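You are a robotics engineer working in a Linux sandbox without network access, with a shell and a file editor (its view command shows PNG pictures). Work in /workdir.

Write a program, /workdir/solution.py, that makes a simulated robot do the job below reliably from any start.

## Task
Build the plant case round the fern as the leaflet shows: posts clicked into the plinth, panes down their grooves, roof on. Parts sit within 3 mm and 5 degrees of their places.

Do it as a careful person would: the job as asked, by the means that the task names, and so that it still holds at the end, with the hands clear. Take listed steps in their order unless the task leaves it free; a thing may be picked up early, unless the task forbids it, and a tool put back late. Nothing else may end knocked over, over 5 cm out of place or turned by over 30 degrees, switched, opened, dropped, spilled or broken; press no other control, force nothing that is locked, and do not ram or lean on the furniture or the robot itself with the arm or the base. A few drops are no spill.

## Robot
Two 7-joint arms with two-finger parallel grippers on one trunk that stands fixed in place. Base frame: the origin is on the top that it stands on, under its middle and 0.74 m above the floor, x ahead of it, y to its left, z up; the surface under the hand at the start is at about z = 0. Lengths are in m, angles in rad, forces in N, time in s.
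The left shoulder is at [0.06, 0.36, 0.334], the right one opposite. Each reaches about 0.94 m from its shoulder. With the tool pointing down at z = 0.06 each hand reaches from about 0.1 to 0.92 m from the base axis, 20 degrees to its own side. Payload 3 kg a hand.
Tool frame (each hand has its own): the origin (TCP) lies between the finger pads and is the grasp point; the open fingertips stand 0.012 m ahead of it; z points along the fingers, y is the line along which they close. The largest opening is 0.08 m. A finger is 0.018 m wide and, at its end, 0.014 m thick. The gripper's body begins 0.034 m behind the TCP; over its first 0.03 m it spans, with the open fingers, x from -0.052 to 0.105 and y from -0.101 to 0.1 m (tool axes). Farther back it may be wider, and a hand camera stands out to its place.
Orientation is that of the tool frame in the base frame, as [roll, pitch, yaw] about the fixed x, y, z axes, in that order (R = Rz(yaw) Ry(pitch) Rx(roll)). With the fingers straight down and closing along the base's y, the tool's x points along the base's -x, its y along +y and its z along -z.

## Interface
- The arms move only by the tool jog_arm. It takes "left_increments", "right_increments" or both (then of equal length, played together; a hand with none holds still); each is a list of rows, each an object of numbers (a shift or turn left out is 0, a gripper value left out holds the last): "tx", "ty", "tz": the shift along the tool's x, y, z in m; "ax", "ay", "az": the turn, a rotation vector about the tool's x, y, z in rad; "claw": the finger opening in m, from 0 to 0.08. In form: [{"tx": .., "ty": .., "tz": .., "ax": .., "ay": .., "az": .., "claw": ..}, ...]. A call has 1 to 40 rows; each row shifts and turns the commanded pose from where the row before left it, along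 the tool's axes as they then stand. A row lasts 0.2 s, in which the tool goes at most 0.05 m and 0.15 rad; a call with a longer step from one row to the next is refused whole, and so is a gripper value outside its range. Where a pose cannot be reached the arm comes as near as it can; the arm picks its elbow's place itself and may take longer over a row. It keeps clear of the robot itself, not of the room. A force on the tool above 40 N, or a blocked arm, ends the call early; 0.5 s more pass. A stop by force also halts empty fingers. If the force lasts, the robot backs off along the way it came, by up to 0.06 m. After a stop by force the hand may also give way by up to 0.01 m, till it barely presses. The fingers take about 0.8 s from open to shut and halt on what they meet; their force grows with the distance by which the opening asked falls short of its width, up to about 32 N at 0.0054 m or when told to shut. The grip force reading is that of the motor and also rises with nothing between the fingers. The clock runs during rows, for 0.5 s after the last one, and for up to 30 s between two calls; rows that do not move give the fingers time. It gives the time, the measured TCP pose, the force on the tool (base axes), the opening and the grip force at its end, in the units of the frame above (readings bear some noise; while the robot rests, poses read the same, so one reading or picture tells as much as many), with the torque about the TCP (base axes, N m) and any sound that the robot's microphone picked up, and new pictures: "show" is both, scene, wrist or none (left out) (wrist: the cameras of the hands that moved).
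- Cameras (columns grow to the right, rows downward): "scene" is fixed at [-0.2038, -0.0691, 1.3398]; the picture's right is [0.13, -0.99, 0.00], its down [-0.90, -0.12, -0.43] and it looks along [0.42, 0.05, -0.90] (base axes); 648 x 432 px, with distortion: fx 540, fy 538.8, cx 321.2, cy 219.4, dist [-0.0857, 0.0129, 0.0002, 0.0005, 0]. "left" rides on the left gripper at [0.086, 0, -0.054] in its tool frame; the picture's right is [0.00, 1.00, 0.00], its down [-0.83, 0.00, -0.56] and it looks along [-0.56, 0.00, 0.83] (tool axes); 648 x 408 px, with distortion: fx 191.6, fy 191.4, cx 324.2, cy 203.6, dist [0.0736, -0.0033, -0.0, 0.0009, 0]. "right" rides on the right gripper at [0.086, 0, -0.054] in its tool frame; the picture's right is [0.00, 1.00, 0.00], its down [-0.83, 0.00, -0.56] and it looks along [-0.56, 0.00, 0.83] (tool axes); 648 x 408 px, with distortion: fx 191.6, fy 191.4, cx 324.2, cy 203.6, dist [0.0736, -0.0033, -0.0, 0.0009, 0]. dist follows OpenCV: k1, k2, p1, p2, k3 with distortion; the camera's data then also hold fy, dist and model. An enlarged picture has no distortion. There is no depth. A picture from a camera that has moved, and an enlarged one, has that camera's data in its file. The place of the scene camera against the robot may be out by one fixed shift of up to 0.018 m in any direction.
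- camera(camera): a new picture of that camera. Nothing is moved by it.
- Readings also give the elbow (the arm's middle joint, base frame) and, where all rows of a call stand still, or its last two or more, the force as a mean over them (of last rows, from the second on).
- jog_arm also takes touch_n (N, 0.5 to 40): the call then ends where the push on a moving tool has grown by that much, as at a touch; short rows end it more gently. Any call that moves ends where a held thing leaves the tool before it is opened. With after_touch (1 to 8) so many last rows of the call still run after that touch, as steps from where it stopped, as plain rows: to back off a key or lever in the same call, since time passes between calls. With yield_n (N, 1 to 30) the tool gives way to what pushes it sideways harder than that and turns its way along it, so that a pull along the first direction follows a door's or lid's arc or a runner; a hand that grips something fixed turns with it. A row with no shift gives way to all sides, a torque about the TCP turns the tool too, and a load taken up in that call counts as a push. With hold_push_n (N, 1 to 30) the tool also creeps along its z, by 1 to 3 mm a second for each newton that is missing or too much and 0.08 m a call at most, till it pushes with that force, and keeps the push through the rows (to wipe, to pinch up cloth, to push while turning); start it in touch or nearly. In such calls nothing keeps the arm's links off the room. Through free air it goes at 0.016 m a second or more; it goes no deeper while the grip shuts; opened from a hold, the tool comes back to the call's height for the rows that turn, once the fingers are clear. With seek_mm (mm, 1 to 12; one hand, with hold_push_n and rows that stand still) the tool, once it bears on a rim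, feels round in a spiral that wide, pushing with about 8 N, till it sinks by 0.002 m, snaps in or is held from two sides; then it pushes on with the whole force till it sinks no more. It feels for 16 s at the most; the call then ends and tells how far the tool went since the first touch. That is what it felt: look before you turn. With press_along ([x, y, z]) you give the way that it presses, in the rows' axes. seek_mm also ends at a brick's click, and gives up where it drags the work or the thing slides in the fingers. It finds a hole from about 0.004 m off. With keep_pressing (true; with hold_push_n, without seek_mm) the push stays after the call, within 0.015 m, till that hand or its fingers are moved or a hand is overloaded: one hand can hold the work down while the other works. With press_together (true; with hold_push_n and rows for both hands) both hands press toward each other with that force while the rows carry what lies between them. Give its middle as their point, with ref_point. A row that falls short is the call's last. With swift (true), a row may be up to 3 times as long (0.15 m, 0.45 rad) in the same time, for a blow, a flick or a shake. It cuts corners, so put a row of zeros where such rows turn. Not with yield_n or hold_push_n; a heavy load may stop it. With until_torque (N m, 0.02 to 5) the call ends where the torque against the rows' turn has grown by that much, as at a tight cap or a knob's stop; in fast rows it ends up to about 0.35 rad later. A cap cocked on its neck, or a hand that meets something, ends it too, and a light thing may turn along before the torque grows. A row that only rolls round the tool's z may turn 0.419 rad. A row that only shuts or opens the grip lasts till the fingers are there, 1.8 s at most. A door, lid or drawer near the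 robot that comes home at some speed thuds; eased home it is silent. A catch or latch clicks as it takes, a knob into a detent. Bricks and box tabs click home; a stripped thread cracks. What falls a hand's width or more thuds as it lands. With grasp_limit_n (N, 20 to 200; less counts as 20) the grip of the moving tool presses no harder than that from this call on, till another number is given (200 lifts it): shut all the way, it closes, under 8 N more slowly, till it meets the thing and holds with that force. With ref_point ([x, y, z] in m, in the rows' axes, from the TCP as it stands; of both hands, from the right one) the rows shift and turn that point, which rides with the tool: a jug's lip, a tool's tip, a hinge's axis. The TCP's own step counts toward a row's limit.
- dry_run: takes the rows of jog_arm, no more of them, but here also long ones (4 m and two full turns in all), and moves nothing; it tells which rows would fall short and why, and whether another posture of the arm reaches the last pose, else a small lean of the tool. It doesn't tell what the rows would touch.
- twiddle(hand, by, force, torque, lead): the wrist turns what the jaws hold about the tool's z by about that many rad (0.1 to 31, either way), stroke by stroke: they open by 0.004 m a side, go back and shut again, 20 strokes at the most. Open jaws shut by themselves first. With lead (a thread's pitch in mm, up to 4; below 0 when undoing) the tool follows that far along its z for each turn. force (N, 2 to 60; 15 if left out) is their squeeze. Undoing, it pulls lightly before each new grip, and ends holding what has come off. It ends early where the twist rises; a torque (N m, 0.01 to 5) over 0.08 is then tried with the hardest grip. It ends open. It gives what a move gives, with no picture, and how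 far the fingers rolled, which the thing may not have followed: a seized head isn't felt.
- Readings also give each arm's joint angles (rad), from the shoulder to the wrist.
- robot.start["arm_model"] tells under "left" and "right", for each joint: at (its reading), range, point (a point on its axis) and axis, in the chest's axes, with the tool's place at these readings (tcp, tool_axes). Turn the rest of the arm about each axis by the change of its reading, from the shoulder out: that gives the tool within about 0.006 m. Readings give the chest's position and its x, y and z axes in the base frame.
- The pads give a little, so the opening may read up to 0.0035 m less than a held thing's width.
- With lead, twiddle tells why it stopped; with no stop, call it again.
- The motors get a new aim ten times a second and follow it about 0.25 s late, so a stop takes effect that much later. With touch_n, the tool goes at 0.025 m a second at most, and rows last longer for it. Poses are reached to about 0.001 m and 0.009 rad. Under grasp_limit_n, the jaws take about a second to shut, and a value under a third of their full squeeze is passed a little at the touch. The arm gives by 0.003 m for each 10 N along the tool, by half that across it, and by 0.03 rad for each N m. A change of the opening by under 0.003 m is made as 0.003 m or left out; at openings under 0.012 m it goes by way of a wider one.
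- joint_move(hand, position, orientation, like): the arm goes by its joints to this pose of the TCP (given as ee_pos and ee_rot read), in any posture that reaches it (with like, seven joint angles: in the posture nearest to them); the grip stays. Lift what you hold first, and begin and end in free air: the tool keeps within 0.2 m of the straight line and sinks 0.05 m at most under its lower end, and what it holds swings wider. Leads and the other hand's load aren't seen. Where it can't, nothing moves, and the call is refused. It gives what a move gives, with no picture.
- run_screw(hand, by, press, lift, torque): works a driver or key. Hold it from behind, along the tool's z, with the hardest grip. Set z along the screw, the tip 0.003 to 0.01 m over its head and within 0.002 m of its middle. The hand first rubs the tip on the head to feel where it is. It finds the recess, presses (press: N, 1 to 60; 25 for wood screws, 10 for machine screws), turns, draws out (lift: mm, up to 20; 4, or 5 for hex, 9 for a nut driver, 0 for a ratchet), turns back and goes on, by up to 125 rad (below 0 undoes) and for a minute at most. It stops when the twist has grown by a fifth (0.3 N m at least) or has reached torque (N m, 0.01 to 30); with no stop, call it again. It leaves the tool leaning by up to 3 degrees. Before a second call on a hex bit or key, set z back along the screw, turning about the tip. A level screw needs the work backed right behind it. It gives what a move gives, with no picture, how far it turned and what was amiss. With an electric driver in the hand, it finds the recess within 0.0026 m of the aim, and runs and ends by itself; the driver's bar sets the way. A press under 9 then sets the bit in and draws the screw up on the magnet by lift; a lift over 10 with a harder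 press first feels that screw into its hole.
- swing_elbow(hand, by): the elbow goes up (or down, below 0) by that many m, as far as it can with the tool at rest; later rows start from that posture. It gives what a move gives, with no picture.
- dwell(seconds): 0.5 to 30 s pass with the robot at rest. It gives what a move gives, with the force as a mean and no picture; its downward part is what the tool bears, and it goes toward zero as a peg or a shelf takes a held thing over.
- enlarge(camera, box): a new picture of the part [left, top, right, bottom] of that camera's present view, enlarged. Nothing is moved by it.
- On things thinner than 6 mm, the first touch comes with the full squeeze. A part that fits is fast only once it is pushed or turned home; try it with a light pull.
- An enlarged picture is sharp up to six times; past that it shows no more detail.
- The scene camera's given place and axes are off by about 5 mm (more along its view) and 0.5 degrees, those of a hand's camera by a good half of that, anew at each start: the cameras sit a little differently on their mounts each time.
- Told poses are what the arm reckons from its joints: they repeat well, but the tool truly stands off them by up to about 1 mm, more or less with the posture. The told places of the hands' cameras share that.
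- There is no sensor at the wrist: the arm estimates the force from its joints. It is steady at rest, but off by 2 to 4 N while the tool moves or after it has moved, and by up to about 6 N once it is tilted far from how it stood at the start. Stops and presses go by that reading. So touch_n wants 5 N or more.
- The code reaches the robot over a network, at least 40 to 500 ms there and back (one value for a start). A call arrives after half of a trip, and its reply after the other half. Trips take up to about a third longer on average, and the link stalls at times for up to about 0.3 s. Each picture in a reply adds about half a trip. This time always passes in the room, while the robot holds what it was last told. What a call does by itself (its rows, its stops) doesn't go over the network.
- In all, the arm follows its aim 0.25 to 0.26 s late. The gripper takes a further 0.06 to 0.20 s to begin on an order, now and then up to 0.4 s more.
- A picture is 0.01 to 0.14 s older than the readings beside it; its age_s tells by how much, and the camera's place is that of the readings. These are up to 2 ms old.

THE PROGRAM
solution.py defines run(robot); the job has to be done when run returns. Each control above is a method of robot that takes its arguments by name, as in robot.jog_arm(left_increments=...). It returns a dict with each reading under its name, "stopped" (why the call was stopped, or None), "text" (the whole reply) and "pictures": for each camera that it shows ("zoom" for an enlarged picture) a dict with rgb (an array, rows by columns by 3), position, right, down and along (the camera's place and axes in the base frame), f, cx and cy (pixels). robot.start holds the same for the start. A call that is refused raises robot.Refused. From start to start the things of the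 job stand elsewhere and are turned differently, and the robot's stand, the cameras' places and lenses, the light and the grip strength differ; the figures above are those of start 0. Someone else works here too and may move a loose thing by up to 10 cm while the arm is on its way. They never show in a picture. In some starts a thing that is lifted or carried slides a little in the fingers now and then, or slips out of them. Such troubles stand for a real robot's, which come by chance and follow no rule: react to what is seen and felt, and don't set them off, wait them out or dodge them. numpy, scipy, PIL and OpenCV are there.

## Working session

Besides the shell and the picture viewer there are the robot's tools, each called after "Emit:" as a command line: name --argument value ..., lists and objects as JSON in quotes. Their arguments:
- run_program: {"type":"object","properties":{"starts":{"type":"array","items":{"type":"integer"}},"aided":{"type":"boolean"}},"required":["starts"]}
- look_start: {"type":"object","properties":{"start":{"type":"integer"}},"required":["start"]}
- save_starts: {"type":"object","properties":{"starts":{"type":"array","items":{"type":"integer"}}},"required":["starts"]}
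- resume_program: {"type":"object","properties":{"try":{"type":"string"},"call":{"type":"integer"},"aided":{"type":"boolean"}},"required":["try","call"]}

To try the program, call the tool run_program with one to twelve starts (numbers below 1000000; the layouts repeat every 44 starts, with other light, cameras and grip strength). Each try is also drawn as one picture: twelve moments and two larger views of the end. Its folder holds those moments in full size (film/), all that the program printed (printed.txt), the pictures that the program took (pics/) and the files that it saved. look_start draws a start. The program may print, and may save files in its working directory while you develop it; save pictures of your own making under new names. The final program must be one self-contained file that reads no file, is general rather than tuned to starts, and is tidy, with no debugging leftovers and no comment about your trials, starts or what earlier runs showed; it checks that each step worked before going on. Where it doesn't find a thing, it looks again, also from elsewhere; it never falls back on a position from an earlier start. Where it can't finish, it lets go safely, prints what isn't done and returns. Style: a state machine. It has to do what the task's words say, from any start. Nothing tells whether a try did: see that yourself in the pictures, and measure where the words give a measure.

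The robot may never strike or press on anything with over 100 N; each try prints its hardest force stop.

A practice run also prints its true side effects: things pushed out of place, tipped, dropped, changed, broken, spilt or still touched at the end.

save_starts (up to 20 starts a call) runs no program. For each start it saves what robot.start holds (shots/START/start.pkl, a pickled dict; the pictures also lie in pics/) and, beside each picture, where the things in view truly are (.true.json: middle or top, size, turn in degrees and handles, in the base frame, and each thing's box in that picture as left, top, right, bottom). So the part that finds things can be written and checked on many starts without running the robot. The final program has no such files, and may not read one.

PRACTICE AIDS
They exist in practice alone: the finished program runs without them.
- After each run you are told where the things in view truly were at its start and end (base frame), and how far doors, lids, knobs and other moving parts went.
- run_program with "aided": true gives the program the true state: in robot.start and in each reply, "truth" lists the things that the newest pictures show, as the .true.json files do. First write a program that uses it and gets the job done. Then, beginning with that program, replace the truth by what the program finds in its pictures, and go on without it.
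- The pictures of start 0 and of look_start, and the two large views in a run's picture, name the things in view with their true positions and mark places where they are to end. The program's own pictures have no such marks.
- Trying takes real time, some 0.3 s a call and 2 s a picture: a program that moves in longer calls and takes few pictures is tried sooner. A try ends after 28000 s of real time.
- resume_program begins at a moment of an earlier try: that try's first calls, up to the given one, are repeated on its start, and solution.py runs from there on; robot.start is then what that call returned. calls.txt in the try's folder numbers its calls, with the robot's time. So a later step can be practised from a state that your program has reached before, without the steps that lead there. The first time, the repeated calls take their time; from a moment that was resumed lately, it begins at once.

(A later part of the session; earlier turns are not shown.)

```bash
cd /workdir && sed -n 1,300p dev/m4_job.py
```

```text
# ---------------------------------------------------------------- the job

STATIONS = [((0.34, 0.33, 0.34), 22), ((0.46, 0.25, 0.36), 38), ((0.33, 0.06, 0.34), 15)]     # left hand: place, tilt
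UNKNOWN = [block(frame([0.36, 0, 0]), (0.2, 0.55), 0.24)]
HOVER = 0.004           # a part is lined up this far over its seat's mouth
TIGHT = -0.004          # the least room for a short move; the balls round the hand are a little generous
FEELS = [(0, 0), (0, 0), (1, 0), (-1, 0), (0, 1), (0, -1), (2, 0), (-2, 0), (1, 1), (-1, -1), (1, -1), (-1, 1)]     # mm
MOST_TROUBLES = 6


def leaflet_blocks(x, y, half):
    """Steps that cover the leaflet, which leans back from its foot at x."""
    return [block(frame([x + 0.1 + LEAFLET_SLOPE * low, y, 0]), (0.11, half), low + 0.045) for low in np.arange(0, 0.26, 0.045)]


class Job:
    """The state machine: each state is a method that returns the next one."""

    def __init__(self, robot):
        self.robot, self.reply = robot, robot.start
        self.arms = [Arm(self, hand) for hand in ("left", "right")]
        self.eyes = {arm: View(robot.start["pictures"][arm.hand], arm) for arm in self.arms}
        self.room = leaflet_blocks(0.49, 0, 0.3)
        self.plinth = None
        self.loose, self.built, self.racks, self.calibrated = [], [], [], []
        self.arm = self.part = self.grip = None
        self.seating = True
        self.troubles = self.misses = 0
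        self.heard = []
        self.random = np.random.default_rng(0)

    def run(self):
        state = self.begin
        while state:
            try:
                state = state()
            except (Trouble, self.robot.Refused) as trouble:
                print("%s: %s" % (state.__name__, trouble))
                self.troubles += 1
                state = self.recover if self.troubles < MOST_TROUBLES else self.give_up

    # ------------------------------------------------------------ helpers

    def call(self, name, **arguments):
        reply = getattr(self.robot, name)(**arguments)
        self.reply = {**self.reply, **reply}
        if reply.get("heard"):
            self.heard.append(reply["heard"])
        return reply

    def again(self, why, state):
        """Goes back to a state that needs no new look round, unless that has been done too often."""
        if self.troubles + 1 >= MOST_TROUBLES:
            raise Trouble(why)
        print(why)
        self.troubles += 1
        return state

    def other(self, arm):
        return self.arms[arm is self.arms[0]]

    def open_seats(self, kind):
        return [seat for seat in kind.seats if not any(part.seat is seat for part in self.built)]

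    def room_built(self, margin=0.0):
        return [one for part in self.built for one in room_taken(part.kind, self.plinth.pose @ part.seat, margin)]

    def obstacles(self, without=None):
        if self.plinth is None:
            return self.room + UNKNOWN
        blocks = self.room + self.racks + [block(self.plinth.pose, PLINTH_HALF, PLINTH_TOP)] + self.room_built()
        return blocks + [one for part in self.loose if part is not without for one in room_taken(part.kind, part.pose)]

    def go(self, arm, posture, blocks):
        """One arm works at a time; the other waits high up."""
        idle = self.other(arm)
        if np.abs(idle.posture - PARKED).max() > 0.15:
            idle.travel(PARKED, blocks)
        arm.travel(posture, blocks)

    def look(self, arm, points=None):
        """A new picture from the hand's camera, enlarged to show the points."""
        if points is not None:
            eye = self.eyes[arm]
            pixels = eye.pixels(carry(inverse(arm.pose @ inverse(eye.tool) @ eye.camera), points))
            low, high = np.clip(pixels.min(0), 0, eye.size), np.clip(pixels.max(0), 0, eye.size)
            share = max(1 / 6, ((high - low + 16) / eye.size).max())
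            if share < 0.85:
                corner = np.clip((low + high - share * eye.size) / 2, 0, (1 - share) * eye.size)
                box = np.r_[corner, corner + share * eye.size].astype(int).tolist()
                return View(self.call("enlarge", camera=arm.hand, box=box)["pictures"]["zoom"], arm)
        return View(self.call("camera", camera=arm.hand)["pictures"][arm.hand], arm)

    def case(self, spread, pose=None):
        """The plinth with what is built on it, as one body that stands level."""
        shape = plinth_shape()
        for part in self.built:
            shape.add(part.shape, part.seat, edges=part.kind is POST)
        pose = self.plinth.pose if pose is None else pose
        return Body(shape, upright(pose[:3, 3], yaw_of(pose)), doubt(spread, 0.0005, 0.15, spread * 500))

    def case_corners(self):
        top = POST_HEIGHT if len(self.built) > 1 else PLINTH_TOP
        return carry(self.plinth.pose, [(*np.multiply(PLINTH_HALF, corner), z) for corner in CORNERS for z in (0, top)])

    def holds(self):
        if self.part is None or not self.part.held:
            return False
        return max(0.4 * self.grip.width, self.grip.width - 0.008) < self.arm.opening < self.grip.width + 0.007

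    # ------------------------------------------------------------ looking round

    def begin(self):
        for arm in self.arms:
            arm.move(frame([0.43, arm.pose[1, 3], 0.38], arm.aim[:3, :3]), 0.04)
        return self.survey

    def survey(self):
        """Looks over the bench from several places, and finds the plinth and the parts that are still to go in."""
        views, blocks = [], self.room + UNKNOWN
        for arm in self.arms:
            if arm is self.arm and self.holds():
                continue
            for (x, y, z), tilt in STATIONS:
                elsewhere = self.random.uniform(-1, 1, 3) * [0.04, 0.06, 0.01] * bool(self.troubles)
                place = [x, y if arm.hand == "left" else -y, z] + elsewhere
                ways = [[hand_down(place, yaw * DEG, tilt * DEG)] for yaw in (0, -20, 20)]
                self.go(arm, arm.choose(ways, blocks, np.array([0, 1, 1]))[1], blocks)
                views.append(self.look(arm))
        survey = Survey(views)
        if self.plinth is None:
            self.find_room(survey)
        self.find_case(survey)
        if self.holds():
            return self.carry_over
        if len(self.calibrated) < len(self.arms):
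            self.find_parts(survey)
            for arm in self.arms[::-1]:
                if arm not in self.calibrated:
                    self.calibrate(arm)
            survey = Survey(views)
        self.find_parts(survey)
        return self.approach

    def find_room(self, survey):
        nearby = [block(frame(), (0.44, 1), 1)] + [block(frame([0, y, 0]), (1, 0.4), 1) for y in (-0.6, 0.6)]
        score, pose = survey.find(LEAFLET_MARKS, [frame()], taken=nearby)[0]
        self.room = leaflet_blocks(*pose[:2, 3], LEAFLET_HALF + 0.08) if score > 0.6 else leaflet_blocks(0.49, 0, 0.3)
        roof = survey.find(ROOF.marks, ROOF.rests)[0][1]
        self.room.append(block(frame([0.65, max(0.55, roof[1, 3] + 0.23), 0]), (0.05, 0.07), 0.6, radius=0.085))    # the plant's corner

    def find_case(self, survey):
        """Finds the plinth by its own marks and those of what stands on it."""
        standing = [part for part in self.built if part.kind in (FERN, POST)]
        marks = np.vstack([PLINTH_MARKS] + [np.c_[carry(part.seat, part.kind.marks[:, :3]), part.kind.marks[:, 3:] * [1, 0.3]]
                                            for part in standing])
        if self.plinth is None:
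            poses = [survey.find(marks, turned(frame(), 180, 3))[0][1]]
        else:
            rests = [upright((0, 0, 0), yaw_of(self.plinth.pose) + twist * DEG) for twist in range(-60, 61, 3)]
            poses = [self.plinth.pose, survey.find(marks, rests)[0][1]]
        cases = [self.case(0.003, pose) for pose in poses]
        for case in cases:
            Fit(survey.nearest_views(case.pose[:3, 3]), [case]).run()
            TRACE('case', case, survey.score(marks, case.pose))
        case = max(cases, key=lambda case: case.support)
        if case.support < 0.15:
            raise Trouble("the plinth is not to be seen")
        self.plinth = Body(plinth_shape(), upright(case.pose[:3, 3] * [1, 1, 0], yaw_of(case.pose)))

    def missing(self, kind):
        return len(self.open_seats(kind)) - sum(part.kind is kind for part in self.loose)

    def find_parts(self, survey):
        """Colours tell where a part may be, and its edges whether it is there. Fallen parts are sought last."""
        self.built = [part for part in self.built
                      if part.kind is not FERN or survey.score(FERN.marks, self.plinth.pose @ part.seat) > 0.15]
        self.loose, taken = [], self.room_built(0.004) + self.room[:1]
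        for fallen, kinds in product((False, True), ([ROOF], [POST], PANES, [FERN])):
            ranked = []
            for kind in filter(self.missing, kinds):
                count = self.missing(kind) + 2 * len(kinds)
                for score, pose in survey.find(kind.marks, kind.falls if fallen else kind.rests, count, taken):
                    if score > 0.4:
                        part = Part(kind, pose)
                        part.locate(survey.nearest_views(part.middle), part.guesses(), scales=(0.8,))
                        TRACE('found', score, part)
                        ranked.append((score * part.support, part))
            for merit, part in sorted(ranked, key=lambda pair: -pair[0]):
                overlap = (block_distance(carry(part.pose, part.kind.balls), taken) < 0.004).mean()
                if self.missing(part.kind) and merit > part.kind.least_merit and (part.kind is ROOF or overlap < 0.1):
                    self.loose.append(part)
                    taken = taken + room_taken(part.kind, part.pose, 0.004)
        if not self.built:
            self.racks = [block(part.pose, *RACKS[part.kind]) for part in self.loose if part.kind in RACKS]

    def calibrate(self, arm):
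        """Rolls the hand over the plinth: the three views tell how the camera truly sits on it."""
        above = self.plinth.pose[:3, 3] + UP * 0.15
        ways = [[hand_down(above, (middle + roll) * DEG) for roll in (110, 0, -110)] for middle in range(-60, 61, 30)]
        self.go(arm, arm.choose(ways, self.obstacles())[1], self.obstacles())
        views = [self.look(arm, self.case_corners())]
        for _ in range(2):
            arm.move(arm.aim @ upright((0, 0, 0), -110 * DEG))
            views.append(self.look(arm, self.case_corners()))
        for spread in (0.005, 0.002):
            case = self.case(spread)
            arm.mount = arm.mount @ Fit(views, [case], mount_doubt=MOUNT_UNKNOWN * spread / 0.005).run().mount_change
            self.plinth.pose = case.pose
        TRACE('calibrated', arm.hand, case, arm.mount)
        if case.support < 0.3:
            arm.mount = np.eye(4)
            raise Trouble("the plinth is not where it was seen")
        self.calibrated.append(arm)

    # ------------------------------------------------------------ taking a part

    def asides(self, kind):
        """Where a part may be laid for a new grip: the fern on the plinth, a post on a free piece of the bench."""
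        if kind is FERN:
            return [self.plinth.pose @ upright((0.062 * a, -0.048 * b, PLINTH_TOP + 0.0275), b * 90 * DEG) @ frame(rotation=LYING)
                    for a, b in CORNERS]
        poses = [upright((x, y, BOARD + 0.009), yaw * DEG) @ frame([-0.075, 0, 0], LYING)
                 for x, y, yaw in product(np.arange(0.18, 0.43, 0.04), np.arange(-0.4, 0.41, 0.04), range(0, 360, 90))]
        room = np.array([block_distance(carry(pose, kind.balls), self.obstacles(self.part) + CAMERA_MAST
                                        + [arm.chain.column for arm in self.arms]).min() for pose in poses])
        free = np.flatnonzero(room >= min(0.04, np.sort(room)[-24]))
        return [poses[k] for k in self.random.permutation(free)[:24]]

    def plan(self, kind, parts, grips, targets, rise):
        """The cheapest arm, part, grip and way with which one of the parts gets to one of the targets."""
        for tries in (16, 64):
            least, best = np.inf, None
            for grip, arm in product(grips, self.arms):
                if grip.cost < least:
                    way = best_way(arm, kind, grip.pose, targets, self.obstacles(parts[0]), rise, near=HOME, tries=tries)
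                    cost = grip.cost + way.cost
                    for part in parts:
                        if cost < least:
                            way = best_way(arm, kind, grip.pose, [part.pose], self.obstacles(part), tries=tries)
                            if cost + way.cost < least:
                                least, best = cost + way.cost, (arm, part, grip, way)
            if best:
                TRACE('plan', kind.name, best[0].hand, least, best[2].pose)
                return best
        return None

    def plan_seating(self, kind, parts):
        return self.plan(kind, parts, kind.grips, [self.plinth.pose @ seat for seat in self.open_seats(kind)], kind.rise)

    def approach(self):
        """Brings the hand up to the next part; one that lies, or is astray on the plinth, comes first."""
        kind = next((kind for kind in KINDS if self.open_seats(kind)), None)
        if kind is None:
            return self.finish
        parts = [part for part in self.loose if part.kind is kind]
        parts = [part for part in parts if part.lies or np.linalg.norm((part.pose - self.plinth.pose)[:2, 3]) < 0.125] or parts
        if not parts:
            raise Trouble("no %s is to be seen" % kind.name)
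        plan = self.plan_seating(kind, parts)
        self.seating = plan is not None
        if plan is None and kind.spare_grips:
            plan = self.plan(kind, parts, kind.spare_grips, self.asides(kind), LIFT)
        if plan is None:
            raise Trouble("no arm can take the %s" % kind.name)
        self.arm, self.part, self.grip, way = plan
        self.part.pose = way.pose
        self.arm.grip(kind.opening)
        self.go(self.arm, way.posture, self.obstacles())
        return self.sight

    def sight(self):
        """Measures the part from close by, till the hand stands right before it."""
        arm, part, kind = self.arm, self.part, self.part.kind
        others = [other for other in self.loose if other is not part]
        aslant = self.look_aslant() if kind in PANES else []
        for attempt in range(4):
            views = aslant + [self.look(arm, carry(part.pose, kind.corners * [1.2, 1.2, 1]))]
            part.locate(views, [part.pose] if attempt else part.guesses(), others)
            TRACE('sight', part)
            if part.support < 0.25:
                raise Trouble("the %s is not where it was seen" % kind.name)
            tool = part.pose @ self.grip.pose
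            distance, angle = gap(arm.pose, standoff(tool))
            if angle > 45 * DEG or arm.room_along([standoff(tool), tool], self.obstacles(part)) < TIGHT:
                return self.again("the %s has to be taken in another way" % kind.name, self.approach)
            if not arm.move(standoff(tool), touch_n=10):
                raise Trouble("the hand met something before the %s" % kind.name)
            if distance < 0.006 and angle < 6 * DEG:
                break
        return self.take

    def look_aslant(self):
        """A view from beside a pane, which from above shows only its edge."""
        arm, start = self.arm, self.arm.aim
        goals = [start @ frame([0, side * 0.05, -0.02]) for side in (-1, 1)]
        rooms = [arm.room_along([goal], self.obstacles()) for goal in goals]
        if max(rooms) < 0:
```

```bash
cd /workdir && sed -n 300,560p dev/m4_job.py
```

```text
        if max(rooms) < 0:
            return []
        arm.move(goals[np.argmax(rooms)])
        view = self.look(arm, carry(self.part.pose, self.part.kind.corners * [1.2, 1.2, 1]))
        arm.move(start)
        return [view]

    def take(self):
        """Closes the fingers on the part and lifts it, unless it stands in a seat already."""
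        arm, part, kind = self.arm, self.part, self.part.kind
        tool = part.pose @ self.grip.pose
        if not any(arm.move(tool, 0.01, touch_n=8) for _ in range(2)):
            raise Trouble("the hand met something at the %s" % kind.name)
        if abs(arm.grip(0.0, self.grip.squeeze) - self.grip.width) > min(0.003, 0.6 * self.grip.width):
            raise Trouble("the fingers did not close on the %s" % kind.name)
        self.loose.remove(part)
        part.origin, part.pose, part.held, self.misses = part.pose, inverse(self.grip.pose), True, 0
        arm.load = np.c_[carry(part.pose, kind.balls), np.full(len(kind.balls), BALL)]
        for part.seat in self.open_seats(kind):
            if kind is POST and gap(self.over_seat(0), part.origin)[0] < 0.005:
                return self.click
        if not arm.lift(LIFT, 0.0125) or not self.holds():
            raise Trouble("the %s did not come up" % kind.name)
        return self.carry_over

    def way_down(self, pose):
        return best_way(self.arm, self.part.kind, inverse(self.part.pose), [pose], self.obstacles(), LIFT, tries=48)

    def put_down(self, way):
        """Sets the held part down by touch, and lets go of it."""
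        arm, part = self.arm, self.part
        if np.isinf(way.cost):
            raise Trouble("there is no place to put the %s down" % part.kind.name)
        self.go(arm, way.posture, self.obstacles())
        arm.lift(0.02 - LIFT, 0.005, touch_n=10)
        arm.lift((way.pose - arm.pose @ part.pose)[2, 3] - 0.012, 0.004, touch_n=5)
        self.let_go()
        self.loose.append(part)

    def lay_aside(self):
        """Lays the part down in such a way that it can be taken anew with a better grip."""
        kind = self.part.kind
        ways = {Part(kind, pose): self.way_down(pose) for pose in self.asides(kind)}
        places = sorted((place for place in ways if np.isfinite(ways[place].cost)), key=lambda place: ways[place].cost)
        plan = places and self.plan_seating(kind, places)
        self.put_down(ways[plan[1]] if plan else Way(np.inf))
        return self.approach

    # ------------------------------------------------------------ seating a part

    def carry_over(self):
        """Carries the part to above a seat, and sees how it now sits in the hand. The far seats come first."""
        if not self.seating:
            return self.lay_aside
        arm, part, kind, seats = self.arm, self.part, self.part.kind, self.open_seats(self.part.kind)
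        poses = [self.plinth.pose @ seat for seat in seats]
        nearness = [-3 * np.linalg.norm(pose[:2, 3] - arm.chain.points[0, :2]) for pose in poses]
        way = best_way(arm, kind, inverse(part.pose), poses, self.obstacles(), kind.rise, nearness, tries=48)
        if np.isinf(way.cost):
            raise Trouble("the %s cannot be brought to a seat" % kind.name)
        part.seat = seats[way.index]
        self.go(arm, way.posture, self.obstacles())
        self.measure_both(0.003, closely=False)
        return self.line_up

    def measure_both(self, spread, closely=True):
        """Measures the case and the held part in the same pictures."""
        arm, part, kind = self.arm, self.part, self.part.kind
        if not self.holds():
            raise Trouble("the %s is no longer in the hand" % kind.name)
        views = [self.look(arm, np.vstack([self.case_corners(), carry(arm.pose @ part.pose, kind.corners)]))]
        if kind is not FERN:
            part.locate_in_hand(views[0], self.grip.pose)
        if closely and kind not in (FERN, ROOF):
            ends = [(side * kind.size[0], 0, 0) for side in (-1, 1)]
            ends = np.array([carry(pose, ends) for pose in (self.over_seat(kind.depth), arm.pose @ part.pose)])
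            near = ends[:, np.argmax(ends[0] @ arm.pose[:3, 0])]
            views.append(self.look(arm, np.vstack([near + 0.015 * way for way in np.vstack([np.eye(3), -np.eye(3)])])))
        for scale in (1, 0.4):
            case = self.case(spread * scale)
            part.doubt = HELD_DOUBT * scale * (0.01 if kind is FERN else 0.6)
            FIT(Fit(views, [case, part]).run())
            self.plinth.pose = case.pose
        arm.load[:, :3] = carry(part.pose, kind.balls)
        TRACE('both', case, part)
        if case.support < 0.3:
            raise Trouble("the case is not where it was seen")

    def over_seat(self, height):
        """The pose of the held part at this height over its seat."""
        seat = shifted(self.plinth.pose @ self.part.seat, UP * height)
        return nearest_turn(self.part.kind, seat, self.arm.pose @ self.part.pose)

    def height(self):
        """How far the held part is from sitting home."""
        return (self.arm.pose @ self.part.pose - self.over_seat(0))[2, 3]

    def vantage(self):
        """The pose near the seat's mouth in which the held part is measured against it."""
        back, above = self.part.kind.vantage
        return shifted(self.over_seat(self.part.kind.depth + above), -back * unit(self.arm.pose[:3, 0] * [1, 1, 0]))

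    def line_up(self):
        """Brings the part near its seat's mouth, by sight."""
        arm, part = self.arm, self.part
        for _ in range(4):
            if arm.room_along([self.vantage() @ inverse(part.pose)], self.obstacles(), NO_LOAD) < TIGHT:
                raise Trouble("there is no room to line the %s up" % part.kind.name)
            arm.steer(part.pose, self.vantage())
            self.measure_both(0.001)
            distance, angle = gap(arm.pose @ part.pose, self.vantage())
            if distance < 0.003 and angle < 1.2 * DEG:
                break
        return self.enter

    def enter(self):
        """Feels whether the part goes into its seat's mouth; after a miss it is tried a little to one side."""
        arm, part, kind = self.arm, self.part, self.part.kind
        ahead = unit(arm.pose[:3, 0] * [1, 1, 0])
        aside = 0.001 * np.array(FEELS[self.misses % len(FEELS)]) @ [ahead, np.cross(UP, ahead)]
        target = shifted(self.over_seat(kind.depth + HOVER), aside)
        arm.steer(part.pose, target)
        arm.settle(part.pose, target)
        TRACE('hover', part, (arm.pose @ part.pose - target)[:3, 3] * 1000)
        self.heard.clear()
        arm.lift(max(kind.depth - 0.01, -0.004) - self.height(), 0.002, touch_n=6)
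        TRACE('entered', kind.depth - self.height())
        if kind in PANES and self.holds():
            part.locate_in_hand(self.look(arm, carry(arm.pose @ part.pose, kind.corners)), self.grip.pose)
            TRACE('in mouth', part)
            if gap(arm.pose @ part.pose, self.over_seat(0))[1] > 2.5 * DEG:
                return self.back_out
        return self.lower if self.height() < kind.depth - 0.0035 or not self.holds() else self.back_out

    def lower(self):
        """Lets the part down till it bears on its seat. Rubbing on the way may pass for a touch, so it pushes on."""
        arm, kind = self.arm, self.part.kind
        for _ in range(4):
            if self.height() > 0.008 and self.holds():
                arm.lift(0.005 - self.height(), 0.005, touch_n=12)
        for _ in range(2):
            if self.height() > 0.002 and self.holds():
                arm.lift(-min(self.height(), 0.01) - 0.004, 0.002, touch_n=7)
        TRACE('lowered', self.height())
        if not self.holds() or (kind in PANES and self.height() < 0.03):
            return self.release
        if self.height() > min(kind.depth / 2, 0.006):
            return self.back_out
        return self.click if kind is POST else self.release

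    def back_out(self):
        """Draws the part out of the seat's mouth for a new try. The fern hides its own foot, so it is soon let go and looked at."""
        kind = self.part.kind
        self.misses += 1
        if kind is FERN and self.misses > 2:
            return self.release
        self.arm.lift(kind.depth + kind.vantage[1] + 0.003 - self.height(), 0.01)
        if self.misses % 6 == 0:
            raise Trouble("the %s does not go in" % kind.name)
        return self.line_up

    def click(self):
        """Presses the post till it snaps in; if nothing is heard, a light pull tells whether it is fast."""
        for force in (18, 26, 32):
            self.arm.lift(-0.016, 0.002, touch_n=force)
            if "snap" in " ".join(self.heard):
                return self.release
        self.arm.lift(0.002)
        return self.back_out if self.arm.lift(0.008, 0.001, touch_n=6) else self.release

    def let_go(self):
        arm, part = self.arm, self.part
        part.pose, part.held, arm.load = arm.pose @ part.pose, False, NO_LOAD
        arm.grip(part.kind.opening)
        arm.move(standoff(arm.aim), 0.02)

    def release(self):
        self.let_go()
        return self.check

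    def check(self):
        """Looks whether the part sits in its seat."""
        arm, part, kind = self.arm, self.part, self.part.kind
        part.pose = nearest_turn(kind, self.plinth.pose @ part.seat, part.pose)
        views = [self.look(arm, np.vstack([self.case_corners(), carry(part.pose, kind.corners)])),
                 self.look(arm, carry(part.pose, kind.corners))]
        for scale in (1, 0.4):
            case = self.case(0.002 * scale)
            part.doubt = scale * doubt(0.001, 0.002, 1 if kind in (FERN, ROOF) else 0.4, 0 if kind is FERN else 0.7)
            FIT(Fit(views, [case, part]).run())
            self.plinth.pose = case.pose
        seat = nearest_turn(kind, case.pose @ part.seat, part.pose)
        distance, angle = gap(part.pose, seat)
        TRACE('check', case, part, inverse(seat) @ part.pose)
        self.part = None
        if part.support < 0.3:
            raise Trouble("the %s is not to be seen in its seat" % kind.name)
        if kind is POST or (distance < 0.003 and angle < 2.5 * DEG):
            self.built.append(part)
            return self.approach
        self.loose.append(part)
        return self.again("the %s does not sit well" % kind.name, self.approach)

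    # ------------------------------------------------------------ trouble and the end

    def get_clear(self):
        """Opens an empty hand, and draws the hand up as far as there is room."""
        arm, part = self.arm, self.part
        if not self.holds():
            self.part, arm.load = None, NO_LOAD
            arm.grip(max(arm.opening, part.kind.opening if part else 0))
        heights = [height for height in (0.34 - arm.pose[2, 3], 0.1, 0.05) if 0 < height <= 0.34 - arm.pose[2, 3]]
        room = min(0.0, arm.room_along([arm.pose], self.obstacles(part), NO_LOAD)) + TIGHT
        for height in heights:
            if arm.room_along([shifted(arm.pose, UP * height)], self.obstacles(part), NO_LOAD) > room:
                arm.lift(height, 0.02)
                break

    def recover(self):
        if self.arm:
            self.get_clear()
        return self.survey

    def give_up(self):
        """Puts a held part back where it was taken from, and draws the hands away."""
        print("not done:", ", ".join(kind.name for kind in KINDS for _ in self.open_seats(kind)))
        if self.arm:
            with suppress(Trouble, self.robot.Refused):
                self.get_clear()
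                if self.holds():
                    self.put_down(self.way_down(self.part.origin))
            with suppress(Trouble, self.robot.Refused):
                if self.holds():
                    self.arm.lift(-self.arm.pose[2, 3], 0.01, touch_n=8)
                    self.let_go()
                self.arm.travel(PARKED, self.obstacles())

    def finish(self):
        self.arm.travel(PARKED, self.obstacles())
        print("the case is built")


def run(robot):
    Job(robot).run()
```

```bash
cd /workdir && python3 tools/lg.py 023_start24 -f | cut -c1-220 | head -120; cat dev/fake3.py; cat tools/lg.py
```

```text
116 # case <case [367. -38.2 0.4] rot [-0.03 0.03 93.87] sup 0.36/76> 0.7194 
116 truth slate plinth [0.367, -0.039, 0.015] yaw -86.0 tilt 0 mine-true [-0. 0.8 0.4] yaw 93.9 tilt 0.0 
116 # case <case [367. -38.1 0.1] rot [-0.03 0.03 93.88] sup 0.36/75> 0.7194 
116 truth slate plinth [0.367, -0.039, 0.015] yaw -86.0 tilt 0 mine-true [-0. 0.9 0.1] yaw 93.9 tilt 0.0 
116 # found 0.8548 <roof [422.8 324.1 8.2] rot [0.17 -0.03 146.74] sup 0.57/0> 
116 truth hipped roof [0.424, 0.324, 0.047] yaw 147.0 tilt 0 mine-true [-1.1 0.2 -0.8] yaw 146.7 tilt 0.2 
116 # found 0.4339 <roof [325.5 514.3 15.3] rot [-0.02 0.26 146.82] sup 0.04/0> 
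116 truth hipped roof [0.424, 0.324, 0.047] yaw 147.0 tilt 0 mine-true [-98.7 190.4 6.3] yaw 146.8 tilt 0.3 
116 # found 0.4245 <roof [313.6 468.7 7.3] rot [-0.17 0.29 148.34] sup 0.03/0> 
116 truth hipped roof [0.424, 0.324, 0.047] yaw 147.0 tilt 0 mine-true [-110.6 144.7 -1.7] yaw 148.3 tilt 0.3 
116 # found 0.9302 <post [212.9 388.8 10.9] rot [-0.23 0.12 3.89] sup 0.41/0> 
116 truth corner post [0.215, 0.39, 0.087] yaw -90.0 tilt 0 mine-true [-2. -0.9 -1.1] yaw 3.9 tilt 0.3 
116 # found 0.9163 <post [213.4 318.9 11.5] rot [-0.18 -0.06 -0.66] sup 0.45/0> 
116 truth corner post [0.215, 0.32, 0.087] yaw -90.0 tilt 0 mine-true [-1.7 -0.9 -0.5] yaw -0.7 tilt 0.2 
116 # found 0.4644 <post [192.9 559.7 9.7] rot [-0.01 0.16 -30.13] sup 0.02/0> 
116 truth corner post [0.215, 0.39, 0.087] yaw -90.0 tilt 0 mine-true [-21.9 169.6 -2.3] yaw -30.1 tilt 0.2 
116 # found 0.4159 <post [442.8 -397.5 10.] rot [0.05 -0.12 3.25] sup 0.20/0> 
116 truth corner post [0.422, 0.045, 0.082] yaw -86.0 tilt 0 mine-true [20.6 -442.6 3.] yaw 3.2 tilt 0.1 
116 # found 0.8008 <long pane [438.5 -323.8 7.8] rot [-0.81 -0.12 89.86] sup 0.53/0> 
116 truth long pane [0.439, -0.325, 0.075] yaw -90.0 tilt 1 mine-true [-1.4 1. -1.7] yaw 89.9 tilt 0.8 
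116 # found 0.7566 <long pane [383.2 -323.6 8.1] rot [-0.64 0.01 89.73] sup 0.42/0> 
116 truth long pane [0.384, -0.325, 0.075] yaw -90.0 tilt 1 mine-true [-1.5 1.4 -1.4] yaw 89.7 tilt 0.6 
116 # found 0.4360 <long pane [328.4 -296.5 9.1] rot [0.13 -0.13 38.63] sup 0.19/0> 
116 truth long pane [0.384, -0.325, 0.075] yaw -90.0 tilt 1 mine-true [-55.7 28.2 -0.4] yaw 38.6 tilt 0.2 
116 # found 0.4358 <long pane [271.8 -304.7 8.4] rot [-0.3 -0.04 90.18] sup 0.40/0> 
116 truth long pane [0.384, -0.325, 0.075] yaw -90.0 tilt 1 mine-true [-112.5 20.3 -1.1] yaw 90.2 tilt 0.3 
116 # found 0.4330 <long pane [328.9 -343.8 8.6] rot [-0.83 -0.04 91.01] sup 0.27/0> 
116 truth long pane [0.384, -0.325, 0.075] yaw -90.0 tilt 1 mine-true [-56. -18.9 -1.] yaw 91.0 tilt 0.8 
116 # found 0.4152 <long pane [205.3 -388.1 9.1] rot [0.02 -0.61 11.34] sup 0.12/0> 
116 truth long pane [0.384, -0.325, 0.075] yaw -90.0 tilt 1 mine-true [-179.4 -63.2 -0.4] yaw 11.3 tilt 0.6 
116 # found 0.6501 <short pane [327.7 -323.9 8.5] rot [-0.69 -0.11 90.01] sup 0.44/0> 
116 truth short pane [0.329, -0.325, 0.075] yaw -90.0 tilt 1 mine-true [-2.1 1. -1.] yaw 90.0 tilt 0.7 
116 # found 0.6168 <short pane [379.5 -303.9 8.6] rot [-0.18 0.15 85.44] sup 0.23/0> 
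116 truth short pane [0.329, -0.325, 0.075] yaw -90.0 tilt 1 mine-true [50.3 21.3 -0.9] yaw 85.4 tilt 0.2 
116 # found 0.6147 <short pane [272. -324.4 8.4] rot [-0.35 -0.03 90.15] sup 0.57/0> 
116 truth short pane [0.274, -0.325, 0.075] yaw -90.0 tilt 1 mine-true [-2.4 0.5 -1.1] yaw 90.1 tilt 0.3 
116 # found 0.6133 <short pane [437.3 -343.1 8.3] rot [-0.37 -0.05 89.99] sup 0.40/0> 
116 truth short pane [0.329, -0.325, 0.075] yaw -90.0 tilt 1 mine-true [107.9 -18.1 -1.2] yaw 90.0 tilt 0.4 
116 # found 0.5983 <short pane [437.7 -304.1 8.1] rot [-0.51 0.02 89.52] sup 0.41/0> 
116 truth short pane [0.329, -0.325, 0.075] yaw -90.0 tilt 1 mine-true [108.1 20.9 -1.4] yaw 89.5 tilt 0.5 
116 # found 0.5737 <short pane [221.4 359.1 8.7] rot [-0.22 -0. 95.47] sup 0.25/0> 
116 truth short pane [0.274, -0.325, 0.075] yaw -90.0 tilt 1 mine-true [-52.9 684.1 -0.8] yaw 95.5 tilt 0.2 
116 # found 0.8468 <post [511.1 179.8 7.1] rot [69.94 87.69 -126.85] sup 0.30/0> 
116 truth corner post [0.418, 0.204, 0.018] yaw -102.0 tilt 90 mine-true [21.3 -2.5 -9.8] yaw -126.8 tilt 89.2 
116 # found 0.6576 <post [388.8 216.9 6.2] rot [-46.25 86.46 -63.66] sup 0.24/0> 
116 truth corner post [0.418, 0.204, 0.018] yaw -102.0 tilt 90 mine-true [42.3 -9.4 -8.6] yaw -63.7 tilt 87.6 
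116 # found 0.6093 <post [501.6 264.5 26.1] rot [-155.76 88.97 51.76] sup 0.06/0> 
116 truth corner post [0.418, 0.204, 0.018] yaw -102.0 tilt 90 mine-true [17.1 25.8 6.9] yaw 51.8 tilt 90.9 
116 # plan post right 2.5768 [0. 0. 126.] rot [180. -40. 180.] 
119 # sight <post [214.1 321. 12.1] rot [0.18 0.03 -0.08] sup 0.58/0> 
119 truth corner post [0.215, 0.32, 0.087] yaw -90.0 tilt 0 mine-true [-0.8 0.8 0.1] yaw -0.1 tilt 0.2 
125 # both <case [366.8 -37.9 -0.3] rot [0.01 -0.01 93.92] sup 0.54/26> <post held [-83.5 0.7 96.6] rot [-179.81 40.22 -179.87] sup 0.41/31> 
125 truth slate plinth [0.367, -0.039, 0.015] yaw -86.0 tilt 0 mine-true [-0.2 1.1 -0.3] yaw 93.9 tilt 0.0 
125 truth corner post [0.315, -0.122, 0.252] yaw -86.0 tilt 0 mine-true [-0.4 0.6 -1.8] yaw 3.9 tilt 0.4 
129 # both <case [366.6 -38.2 -0.6] rot [-0.04 0. 93.79] sup 0.58/26> <post held [-83.3 0.5 95.7] rot [-179.82 40.42 -179.87] sup 0.43/37> 
129 truth slate plinth [0.367, -0.039, 0.015] yaw -86.0 tilt 0 mine-true [-0.5 0.8 -0.6] yaw 93.8 tilt 0.0 
129 truth corner post [0.312, -0.122, 0.104] yaw -86.0 tilt 0 mine-true [0.5 0.5 -0.5] yaw 3.9 tilt 0.1 
131 # hover <post held [-83.3 0.5 95.7] rot [-179.82 40.42 -179.87] sup 0.43/37> [0.1061 0.1393 0.0402] 
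131 truth corner post [0.312, -0.122, 0.101] yaw -86.0 tilt 0 mine-true [0.1 0.1 -0.6] yaw 3.9 tilt 0.1 
132 enter jog right t 220.2 [0.3106, -0.1234, 0.1464] [3.141, -0.703, -3.072] F [0.6, 1.0, -1.7] o 0.0179 {'touch_n': 6, 'e': '0.4 -0.3 8.2'} stopped in row 6 (right hand): touch 
132 # entered 0.0019 
136 # both <case [366.7 -38.3 -0.5] rot [-0.04 -0.01 93.82] sup 0.58/26> <post held [-83.7 0.3 95.3] rot [-179.87 40.82 -179.79] sup 0.43/37> 
136 truth slate plinth [0.367, -0.039, 0.015] yaw -86.0 tilt 0 mine-true [-0.3 0.7 -0.5] yaw 93.8 tilt 0.0 
136 truth corner post [0.312, -0.122, 0.103] yaw -86.0 tilt 0 mine-true [-0.2 0.3 -1.] yaw 3.8 tilt 0.4 
140 # hover <post held [-83.7 0.3 95.3] rot [-179.87 40.82 -179.79] sup 0.43/37> [0.2563 -0.4803 0.2072] 
140 truth corner post [0.312, -0.123, 0.101] yaw -86.0 tilt 0 mine-true [-0.3 0.4 -0.4] yaw 3.8 tilt 0.5 
141 # entered 0.0110 
142 lower jog right t 230.2 [0.3106, -0.1225, 0.1348] [3.142, -0.704, -3.072] F [2.6, 0.4, 0.5] o 0.0179 {'touch_n': 7, 'e': '0.6 0.5 4.8'} stopped in row 4 (right hand): touch 
142 # lowered 0.0016 
143 click jog right t 231.7 [0.3112, -0.1226, 0.1333] [3.14, -0.705, -3.07] F [4.9, 2.0, -4.1] o 0.0179 {'touch_n': 18, 'e': '1.2 0.4 14.5'} stopped in row 5 (right hand): touch HEARD snap 
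147 # check <case [366.3 -38.1 -0.5] rot [-0.02 0. 93.81] sup 0.61/26> <post [311.8 -122. 5.7] rot [0.04 0.22 3.93] sup 0.50/54> [0.1 -0.1 -0.8] rot [0.04 0.24 0.12] 
147 truth slate plinth [0.367, -0.039, 0.015] yaw -86.0 tilt 0 mine-true [-0.7 0.9 -0.5] yaw 93.8 tilt 0.0 
147 truth corner post [0.313, -0.123, 0.082] yaw -86.0 tilt 0 mine-true [-0.9 1. -1.3] yaw 3.9 tilt 0.2 
147 # plan post left 4.2627 [0. 0. 135.] rot [180. -45. 180.] 
153 # sight <post [214.2 390.5 12.] rot [0.13 0.17 0.38] sup 0.66/0> 
153 truth corner post [0.215, 0.39, 0.087] yaw -90.0 tilt 0 mine-true [-0.6 0.4 -0.] yaw 0.4 tilt 0.2 
161 # both <case [366.4 -39.7 -0.3] rot [-0.02 0. 93.85] sup 0.54/35> <post held [-96.9 -0.2 97.8] rot [-179.97 44.14 180.] sup 0.58/24> 
161 truth slate plinth [0.367, -0.039, 0.015] yaw -86.0 tilt 0 mine-true [-0.6 -0.7 -0.3] yaw 93.9 tilt 0.0 
161 truth corner post [0.431, -0.114, 0.252] yaw 4.0 tilt 0 mine-true [0.4 0.3 -2.8] yaw 93.9 tilt 1.0 
165 # both <case [367.1 -39.8 0.5] rot [-0. 0.1 93.79] sup 0.56/52> <post held [-97.6 0.2 97.9] rot [-179.88 44.17 179.84] sup 0.55/39> 
165 truth slate plinth [0.367, -0.039, 0.015] yaw -86.0 tilt 0 mine-true [0.1 -0.8 0.5] yaw 93.8 tilt 0.1 
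165 truth corner post [0.431, -0.115, 0.106] yaw 4.0 tilt 1 mine-true [0.5 0. -3.8] yaw 94.0 tilt 0.2 
169 # hover <post held [-97.6 0.2 97.9] rot [-179.88 44.17 179.84] sup 0.55/39> [-0.3033 -0.2254 0.163] 
169 truth corner post [0.432, -0.116, 0.106] yaw 4.0 tilt 1 mine-true [0.1 0. -4.2] yaw 94.0 tilt 0.2 
170 # entered 0.0100 
171 # lowered -0.0029 
172 click jog left t 276.2 [0.4328, -0.1157, 0.1419] [-3.142, -0.771, -1.505] F [0.4, 8.7, -2.8] o 0.0179 {'touch_n': 18, 'e': '0.8 1.5 16.2'} stopped in row 6 (left hand): touch HEARD snap 
176 # check <case [367.3 -40. 0.5] rot [0.01 0.01 93.79] sup 0.56/54> <post [432.2 -116. 7.8] rot [0.24 0.14 93.78] sup 0.54/53> [-0.1 0.2 0.3] rot [0.23 0.14 -0.] 
176 truth slate plinth [0.368, -0.039, 0.015] yaw -86.0 tilt 0 mine-true [-0.7 -1. 0.5] yaw 93.8 tilt 0.0 
176 truth corner post [0.433, -0.115, 0.082] yaw 4.0 tilt 0 mine-true [-0.5 -0.8 0.8] yaw 93.8 tilt 0.3 
176!! approach: no post is to be seen 
191 # case <case [366.5 -38.7 0.3] rot [-0.01 0.02 93.87] sup 0.34/140> 0.6970 
191 truth slate plinth [0.368, -0.039, 0.015] yaw -86.0 tilt 0 mine-true [-1.6 0.3 0.3] yaw 93.9 tilt 0.0 
191 # case <case [366.5 -38.5 0.] rot [-0.02 0.01 93.85] sup 0.34/140> 0.7013 
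191 truth slate plinth [0.368, -0.039, 0.015] yaw -86.0 tilt 0 mine-true [-1.5 0.5 0.] yaw 93.9 tilt 0.0 
191 # found 0.8750 <roof [422.6 324. 7.4] rot [0.11 0.01 146.76] sup 0.56/0> 
191 truth hipped roof [0.424, 0.324, 0.047] yaw 146.0 tilt 0 mine-true [-1.3 0.1 -1.6] yaw 146.8 tilt 0.1 
191 # found 0.4507 <roof [163.9 600.3 6.3] rot [0.44 -0.16 129.3] sup 0.06/0> 
191 truth hipped roof [0.424, 0.324, 0.047] yaw 146.0 tilt 0 mine-true [-259.9 276.4 -2.7] yaw 129.3 tilt 0.5 
191 # found 0.4307 <roof [305.4 463.2 6.7] rot [-0.31 0.15 143.32] sup 0.03/0> 
191 truth hipped roof [0.424, 0.324, 0.047] yaw 146.0 tilt 0 mine-true [-118.8 139. -2.3] yaw 143.3 tilt 0.3 
191 # found 0.4696 <post [196.2 565.8 10.3] rot [0.03 0.36 31.58] sup 0.03/0> 
191 truth corner post [0.418, 0.204, 0.018] yaw -179.0 tilt 90 mine-true [-221.4 362. 67.3] yaw 31.6 tilt 0.4 
191 # found 0.4205 <post [442.4 -387.7 10.] rot [0.16 -0.65 21.65] sup 0.23/0> 
191 truth corner post [0.433, -0.115, 0.082] yaw 4.0 tilt 0 mine-true [8.7 -273.2 3.] yaw 21.7 tilt 0.7 
191 # found 0.8423 <long pane [438.9 -323. 7.2] rot [-0.88 -0.17 89.78] sup 0.47/0> 
191 truth long pane [0.439, -0.325, 0.075] yaw -90.0 tilt 1 mine-true [-1.1 1.8 -2.3] yaw 89.8 tilt 0.9 
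191 # found 0.7917 <long pane [383.8 -323.5 7.5] rot [-0.92 -0.04 90.] sup 0.43/0> 
191 truth long pane [0.384, -0.325, 0.075] yaw -90.0 tilt 1 mine-true [-1.3 1.5 -2.] yaw 90.0 tilt 0.9 
191 # found 0.4848 <long pane [272. -304.7 9.2] rot [-0.14 0.05 90.19] sup 0.35/0> 
191 truth long pane [0.384, -0.325, 0.075] yaw -90.0 tilt 1 mine-true [-112.2 20.3 -0.3] yaw 90.2 tilt 0.2 
191 # found 0.4374 <long pane [328.8 -343.7 8.9] rot [-0.74 0.01 90.73] sup 0.31/0> 
191 truth long pane [0.384, -0.325, 0.075] yaw -90.0 tilt 1 mine-true [-56.1 -18.7 -0.6] yaw 90.7 tilt 0.7 
191 # found 0.4246 <long pane [272.1 -343.8 9.2] rot [-0.19 0.01 90.1] sup 0.35/0> 
191 truth long pane [0.384, -0.325, 0.075] yaw -90.0 tilt 1 mine-true [-112.1 -18.8 -0.3] yaw 90.1 tilt 0.2 
191 # found 0.4144 <long pane [376.6 -114.9 9.3] rot [-0.21 -0.2 -2.03] sup 0.20/0> 
191 truth long pane [0.384, -0.325, 0.075] yaw -90.0 tilt 1 mine-true [-7.6 210.3 -0.2] yaw -2.0 tilt 0.3 
191 # found 0.6695 <short pane [328. -323.7 8.8] rot [-0.65 -0.05 90.1] sup 0.49/0> 
191 truth short pane [0.329, -0.325, 0.075] yaw -90.0 tilt 1 mine-true [-1.8 1.3 -0.7] yaw 90.1 tilt 0.7 
191 # found 0.6620 <short pane [273.4 -324. 9.3] rot [-0.75 -0.01 90.35] sup 0.54/0> 
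exec(open('/workdir/dev/fake2.py').read())
def FIT(f): return f
def snapjob(run,n):
    S=pickle.load(open('/workdir/runs/%s/s%03d.pkl'%(run,n),'rb')); start=pickle.load(open('/workdir/runs/%s/start.pkl'%run,'rb'))
    j=Job(NS(start=start)); j.reply={**j.reply,**S['last']}; j.plinth=Body(plinth_shape(),S['plinth']); j.room=S['room']; j.racks=S.get('racks',[]); j.loose=[Part(KINDS[k],p) for k,p in S['loose']]
    for k,s,p in S['built']: b=Part(KINDS[k],p); b.seat=KINDS[k].seats[s]; j.built.append(b)
    for a,(m,aim) in zip(j.arms,S['arms']): a.mount,a.aim=m,aim
    return j
def tightest(tool,opening,blocks):
    b=hand_balls(opening); at=carry(tool,b[:,:3]); d=np.array([block_distance(at,[k]) for k in blocks])-b[:,3]
    k,i=np.unravel_index(d.argmin(),d.shape); return 'free %.4f ball %s block %s'%(d.min(),b[i],np.array(blocks[k]))
#!/usr/bin/env python3
# lg.py RUN [from] [to] [-a]: condensed log (notes only unless -a)
import sys,re
a=[x for x in sys.argv[1:] if x[0]!='-']; run=a[0]; lo=int(a[1]) if len(a)>1 else 0; hi=int(a[2]) if len(a)>2 else 10**9
n=0
for l in open('/workdir/runs/%s/log.txt'%run):
    m=re.match(r'(\d+) ',l)
    if m: n=int(m.group(1))
    if not lo<=n<=hi: continue
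    if 'found' in l and '-f' not in sys.argv: continue
    if m and '-a' not in sys.argv and not re.search('HEARD|stopped|REFUSED|left the',l): continue
    l=re.sub(r'\s+',' ',l).replace('[ ','[').replace(' ]',']').replace('the force on the tool changed by as much as was asked','touch')
    print(('' if m else '%d'%n)+l[:230])
```

```bash
cd /workdir && python3 tools/lg.py 023_start24 177 2000 -f | grep -v -E "truth|pane|roof" | cut -c1-200 | head -70; ls runs/023_start24/*.pkl | grep '/s' ; ls runs/023_start24/film | head -20
```

```text
191 # case <case [366.5 -38.7 0.3] rot [-0.01 0.02 93.87] sup 0.34/140> 0.6970 
191 # case <case [366.5 -38.5 0.] rot [-0.02 0.01 93.85] sup 0.34/140> 0.7013 
191 # found 0.4696 <post [196.2 565.8 10.3] rot [0.03 0.36 31.58] sup 0.03/0> 
191 # found 0.4205 <post [442.4 -387.7 10.] rot [0.16 -0.65 21.65] sup 0.23/0> 
191 # found 0.8979 <post [348.9 230.6 7.6] rot [-38.51 88.53 -57.11] sup 0.35/0> 
191 # found 0.6474 <post [535.6 149.1 22.6] rot [49.66 82.58 -148.86] sup 0.27/0> 
191 # found 0.6181 <post [364.1 293.7 9.5] rot [-20.56 86.31 -67.36] sup 0.16/0> 
191!! approach: no arm can take the post 
207 # case <case [366.9 -38.5 0.2] rot [0.02 -0.01 93.73] sup 0.35/128> 0.6894 
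207 # case <case [366.9 -38.4 0.2] rot [0.02 -0.01 93.73] sup 0.35/128> 0.6935 
207 # found 0.4356 <post [197. 555.2 9.7] rot [0.03 0.07 -31.14] sup 0.03/0> 
207 # found 0.7127 <post [349.2 229.3 8.4] rot [-73.22 85.32 -91.14] sup 0.39/0> 
207 # found 0.6842 <post [545.2 164.9 11.4] rot [108.63 84.41 -89.69] sup 0.31/0> 
207 # found 0.5961 <post [534.1 307.3 17.8] rot [109.59 83.09 -13.1] sup 0.25/0> 
207!! approach: no arm can take the post 
222 # case <case [365.5 -38.6 -0.] rot [0.11 0.04 93.85] sup 0.35/136> 0.7515 
222 # case <case [365.5 -38.6 -0.] rot [0.11 0.04 93.85] sup 0.34/136> 0.7515 
222 # found 0.4722 <post [192. 563.8 9.8] rot [0.02 0.1 -0.52] sup 0.02/0> 
222 # found 0.4166 <post [384.3 -260.4 9.7] rot [0. -0.51 -36.13] sup 0.25/0> 
222 # found 0.9032 <post [348.3 229. 9.4] rot [-80.02 86.58 -97.72] sup 0.38/0> 
222 # found 0.6855 <post [417.2 260.2 10.5] rot [99.59 88.28 43.23] sup 0.13/0> 
222 # found 0.6022 <post [344.8 213.7 5.3] rot [8.22 85.63 21.61] sup 0.09/0> 
222!! approach: no arm can take the post 
238 # case <case [367. -38.3 0.2] rot [0.05 -0.03 93.98] sup 0.34/121> 0.6840 
238 # case <case [367. -38.2 0.2] rot [0.05 -0.03 93.98] sup 0.34/121> 0.6838 
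238 # found 0.4297 <post [334.5 -275.6 10.] rot [-0.13 -0.22 11.45] sup 0.20/0> 
238 # found 0.4134 <post [441.4 -386.4 10.1] rot [0.1 -0.61 21.32] sup 0.22/0> 
238 # found 0.4028 <post [382. -259.9 10.1] rot [-0.16 0.28 32.11] sup 0.26/0> 
238 # found 0.8203 <post [347.7 229.3 12.8] rot [131.93 85.67 114.36] sup 0.32/0> 
238 # found 0.6596 <post [473.6 180.5 11.8] rot [42.54 88.97 177.8] sup 0.14/0> 
238 # found 0.6496 <post [388.1 219.7 14.1] rot [-154.05 87.61 -173.53] sup 0.23/0> 
238!! approach: no arm can take the post 
253 # case <case [366.6 -38.4 0.] rot [-0.01 -0.02 93.91] sup 0.33/125> 0.6911 
253 # case <case [366.6 -38.4 0.] rot [-0.01 -0.01 93.91] sup 0.33/125> 0.6929 
253 # found 0.4415 <post [266.4 -376.8 10.1] rot [0.06 -0.06 -1.96] sup 0.20/0> 
253 # found 0.7974 <post [348.9 228.9 9.6] rot [100. 86.26 81.89] sup 0.32/0> 
253 # found 0.6572 <post [421.4 256.5 11.9] rot [119.52 87.51 62.42] sup 0.14/0> 
253 # found 0.5930 <post [360.1 293.2 7.1] rot [-11.26 83.24 -54.21] sup 0.15/0> 
253!! approach: no arm can take the post 
255!! t 506.2 calls 255 cpu 156 
runs/023_start24/s116.pkl
runs/023_start24/s147.pkl
runs/023_start24/s176.pkl
runs/023_start24/s191.pkl
runs/023_start24/s207.pkl
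runs/023_start24/s222.pkl
runs/023_start24/s238.pkl
runs/023_start24/s253.pkl
runs/023_start24/start.pkl
00_0s.png
01_18s.png
02_47s.png
03_72s.png
04_100s.png
05_119s.png
06_156s.png
07_193s.png
08_242s.png
09_283s.png
10_418s.png
11_506s.png
```

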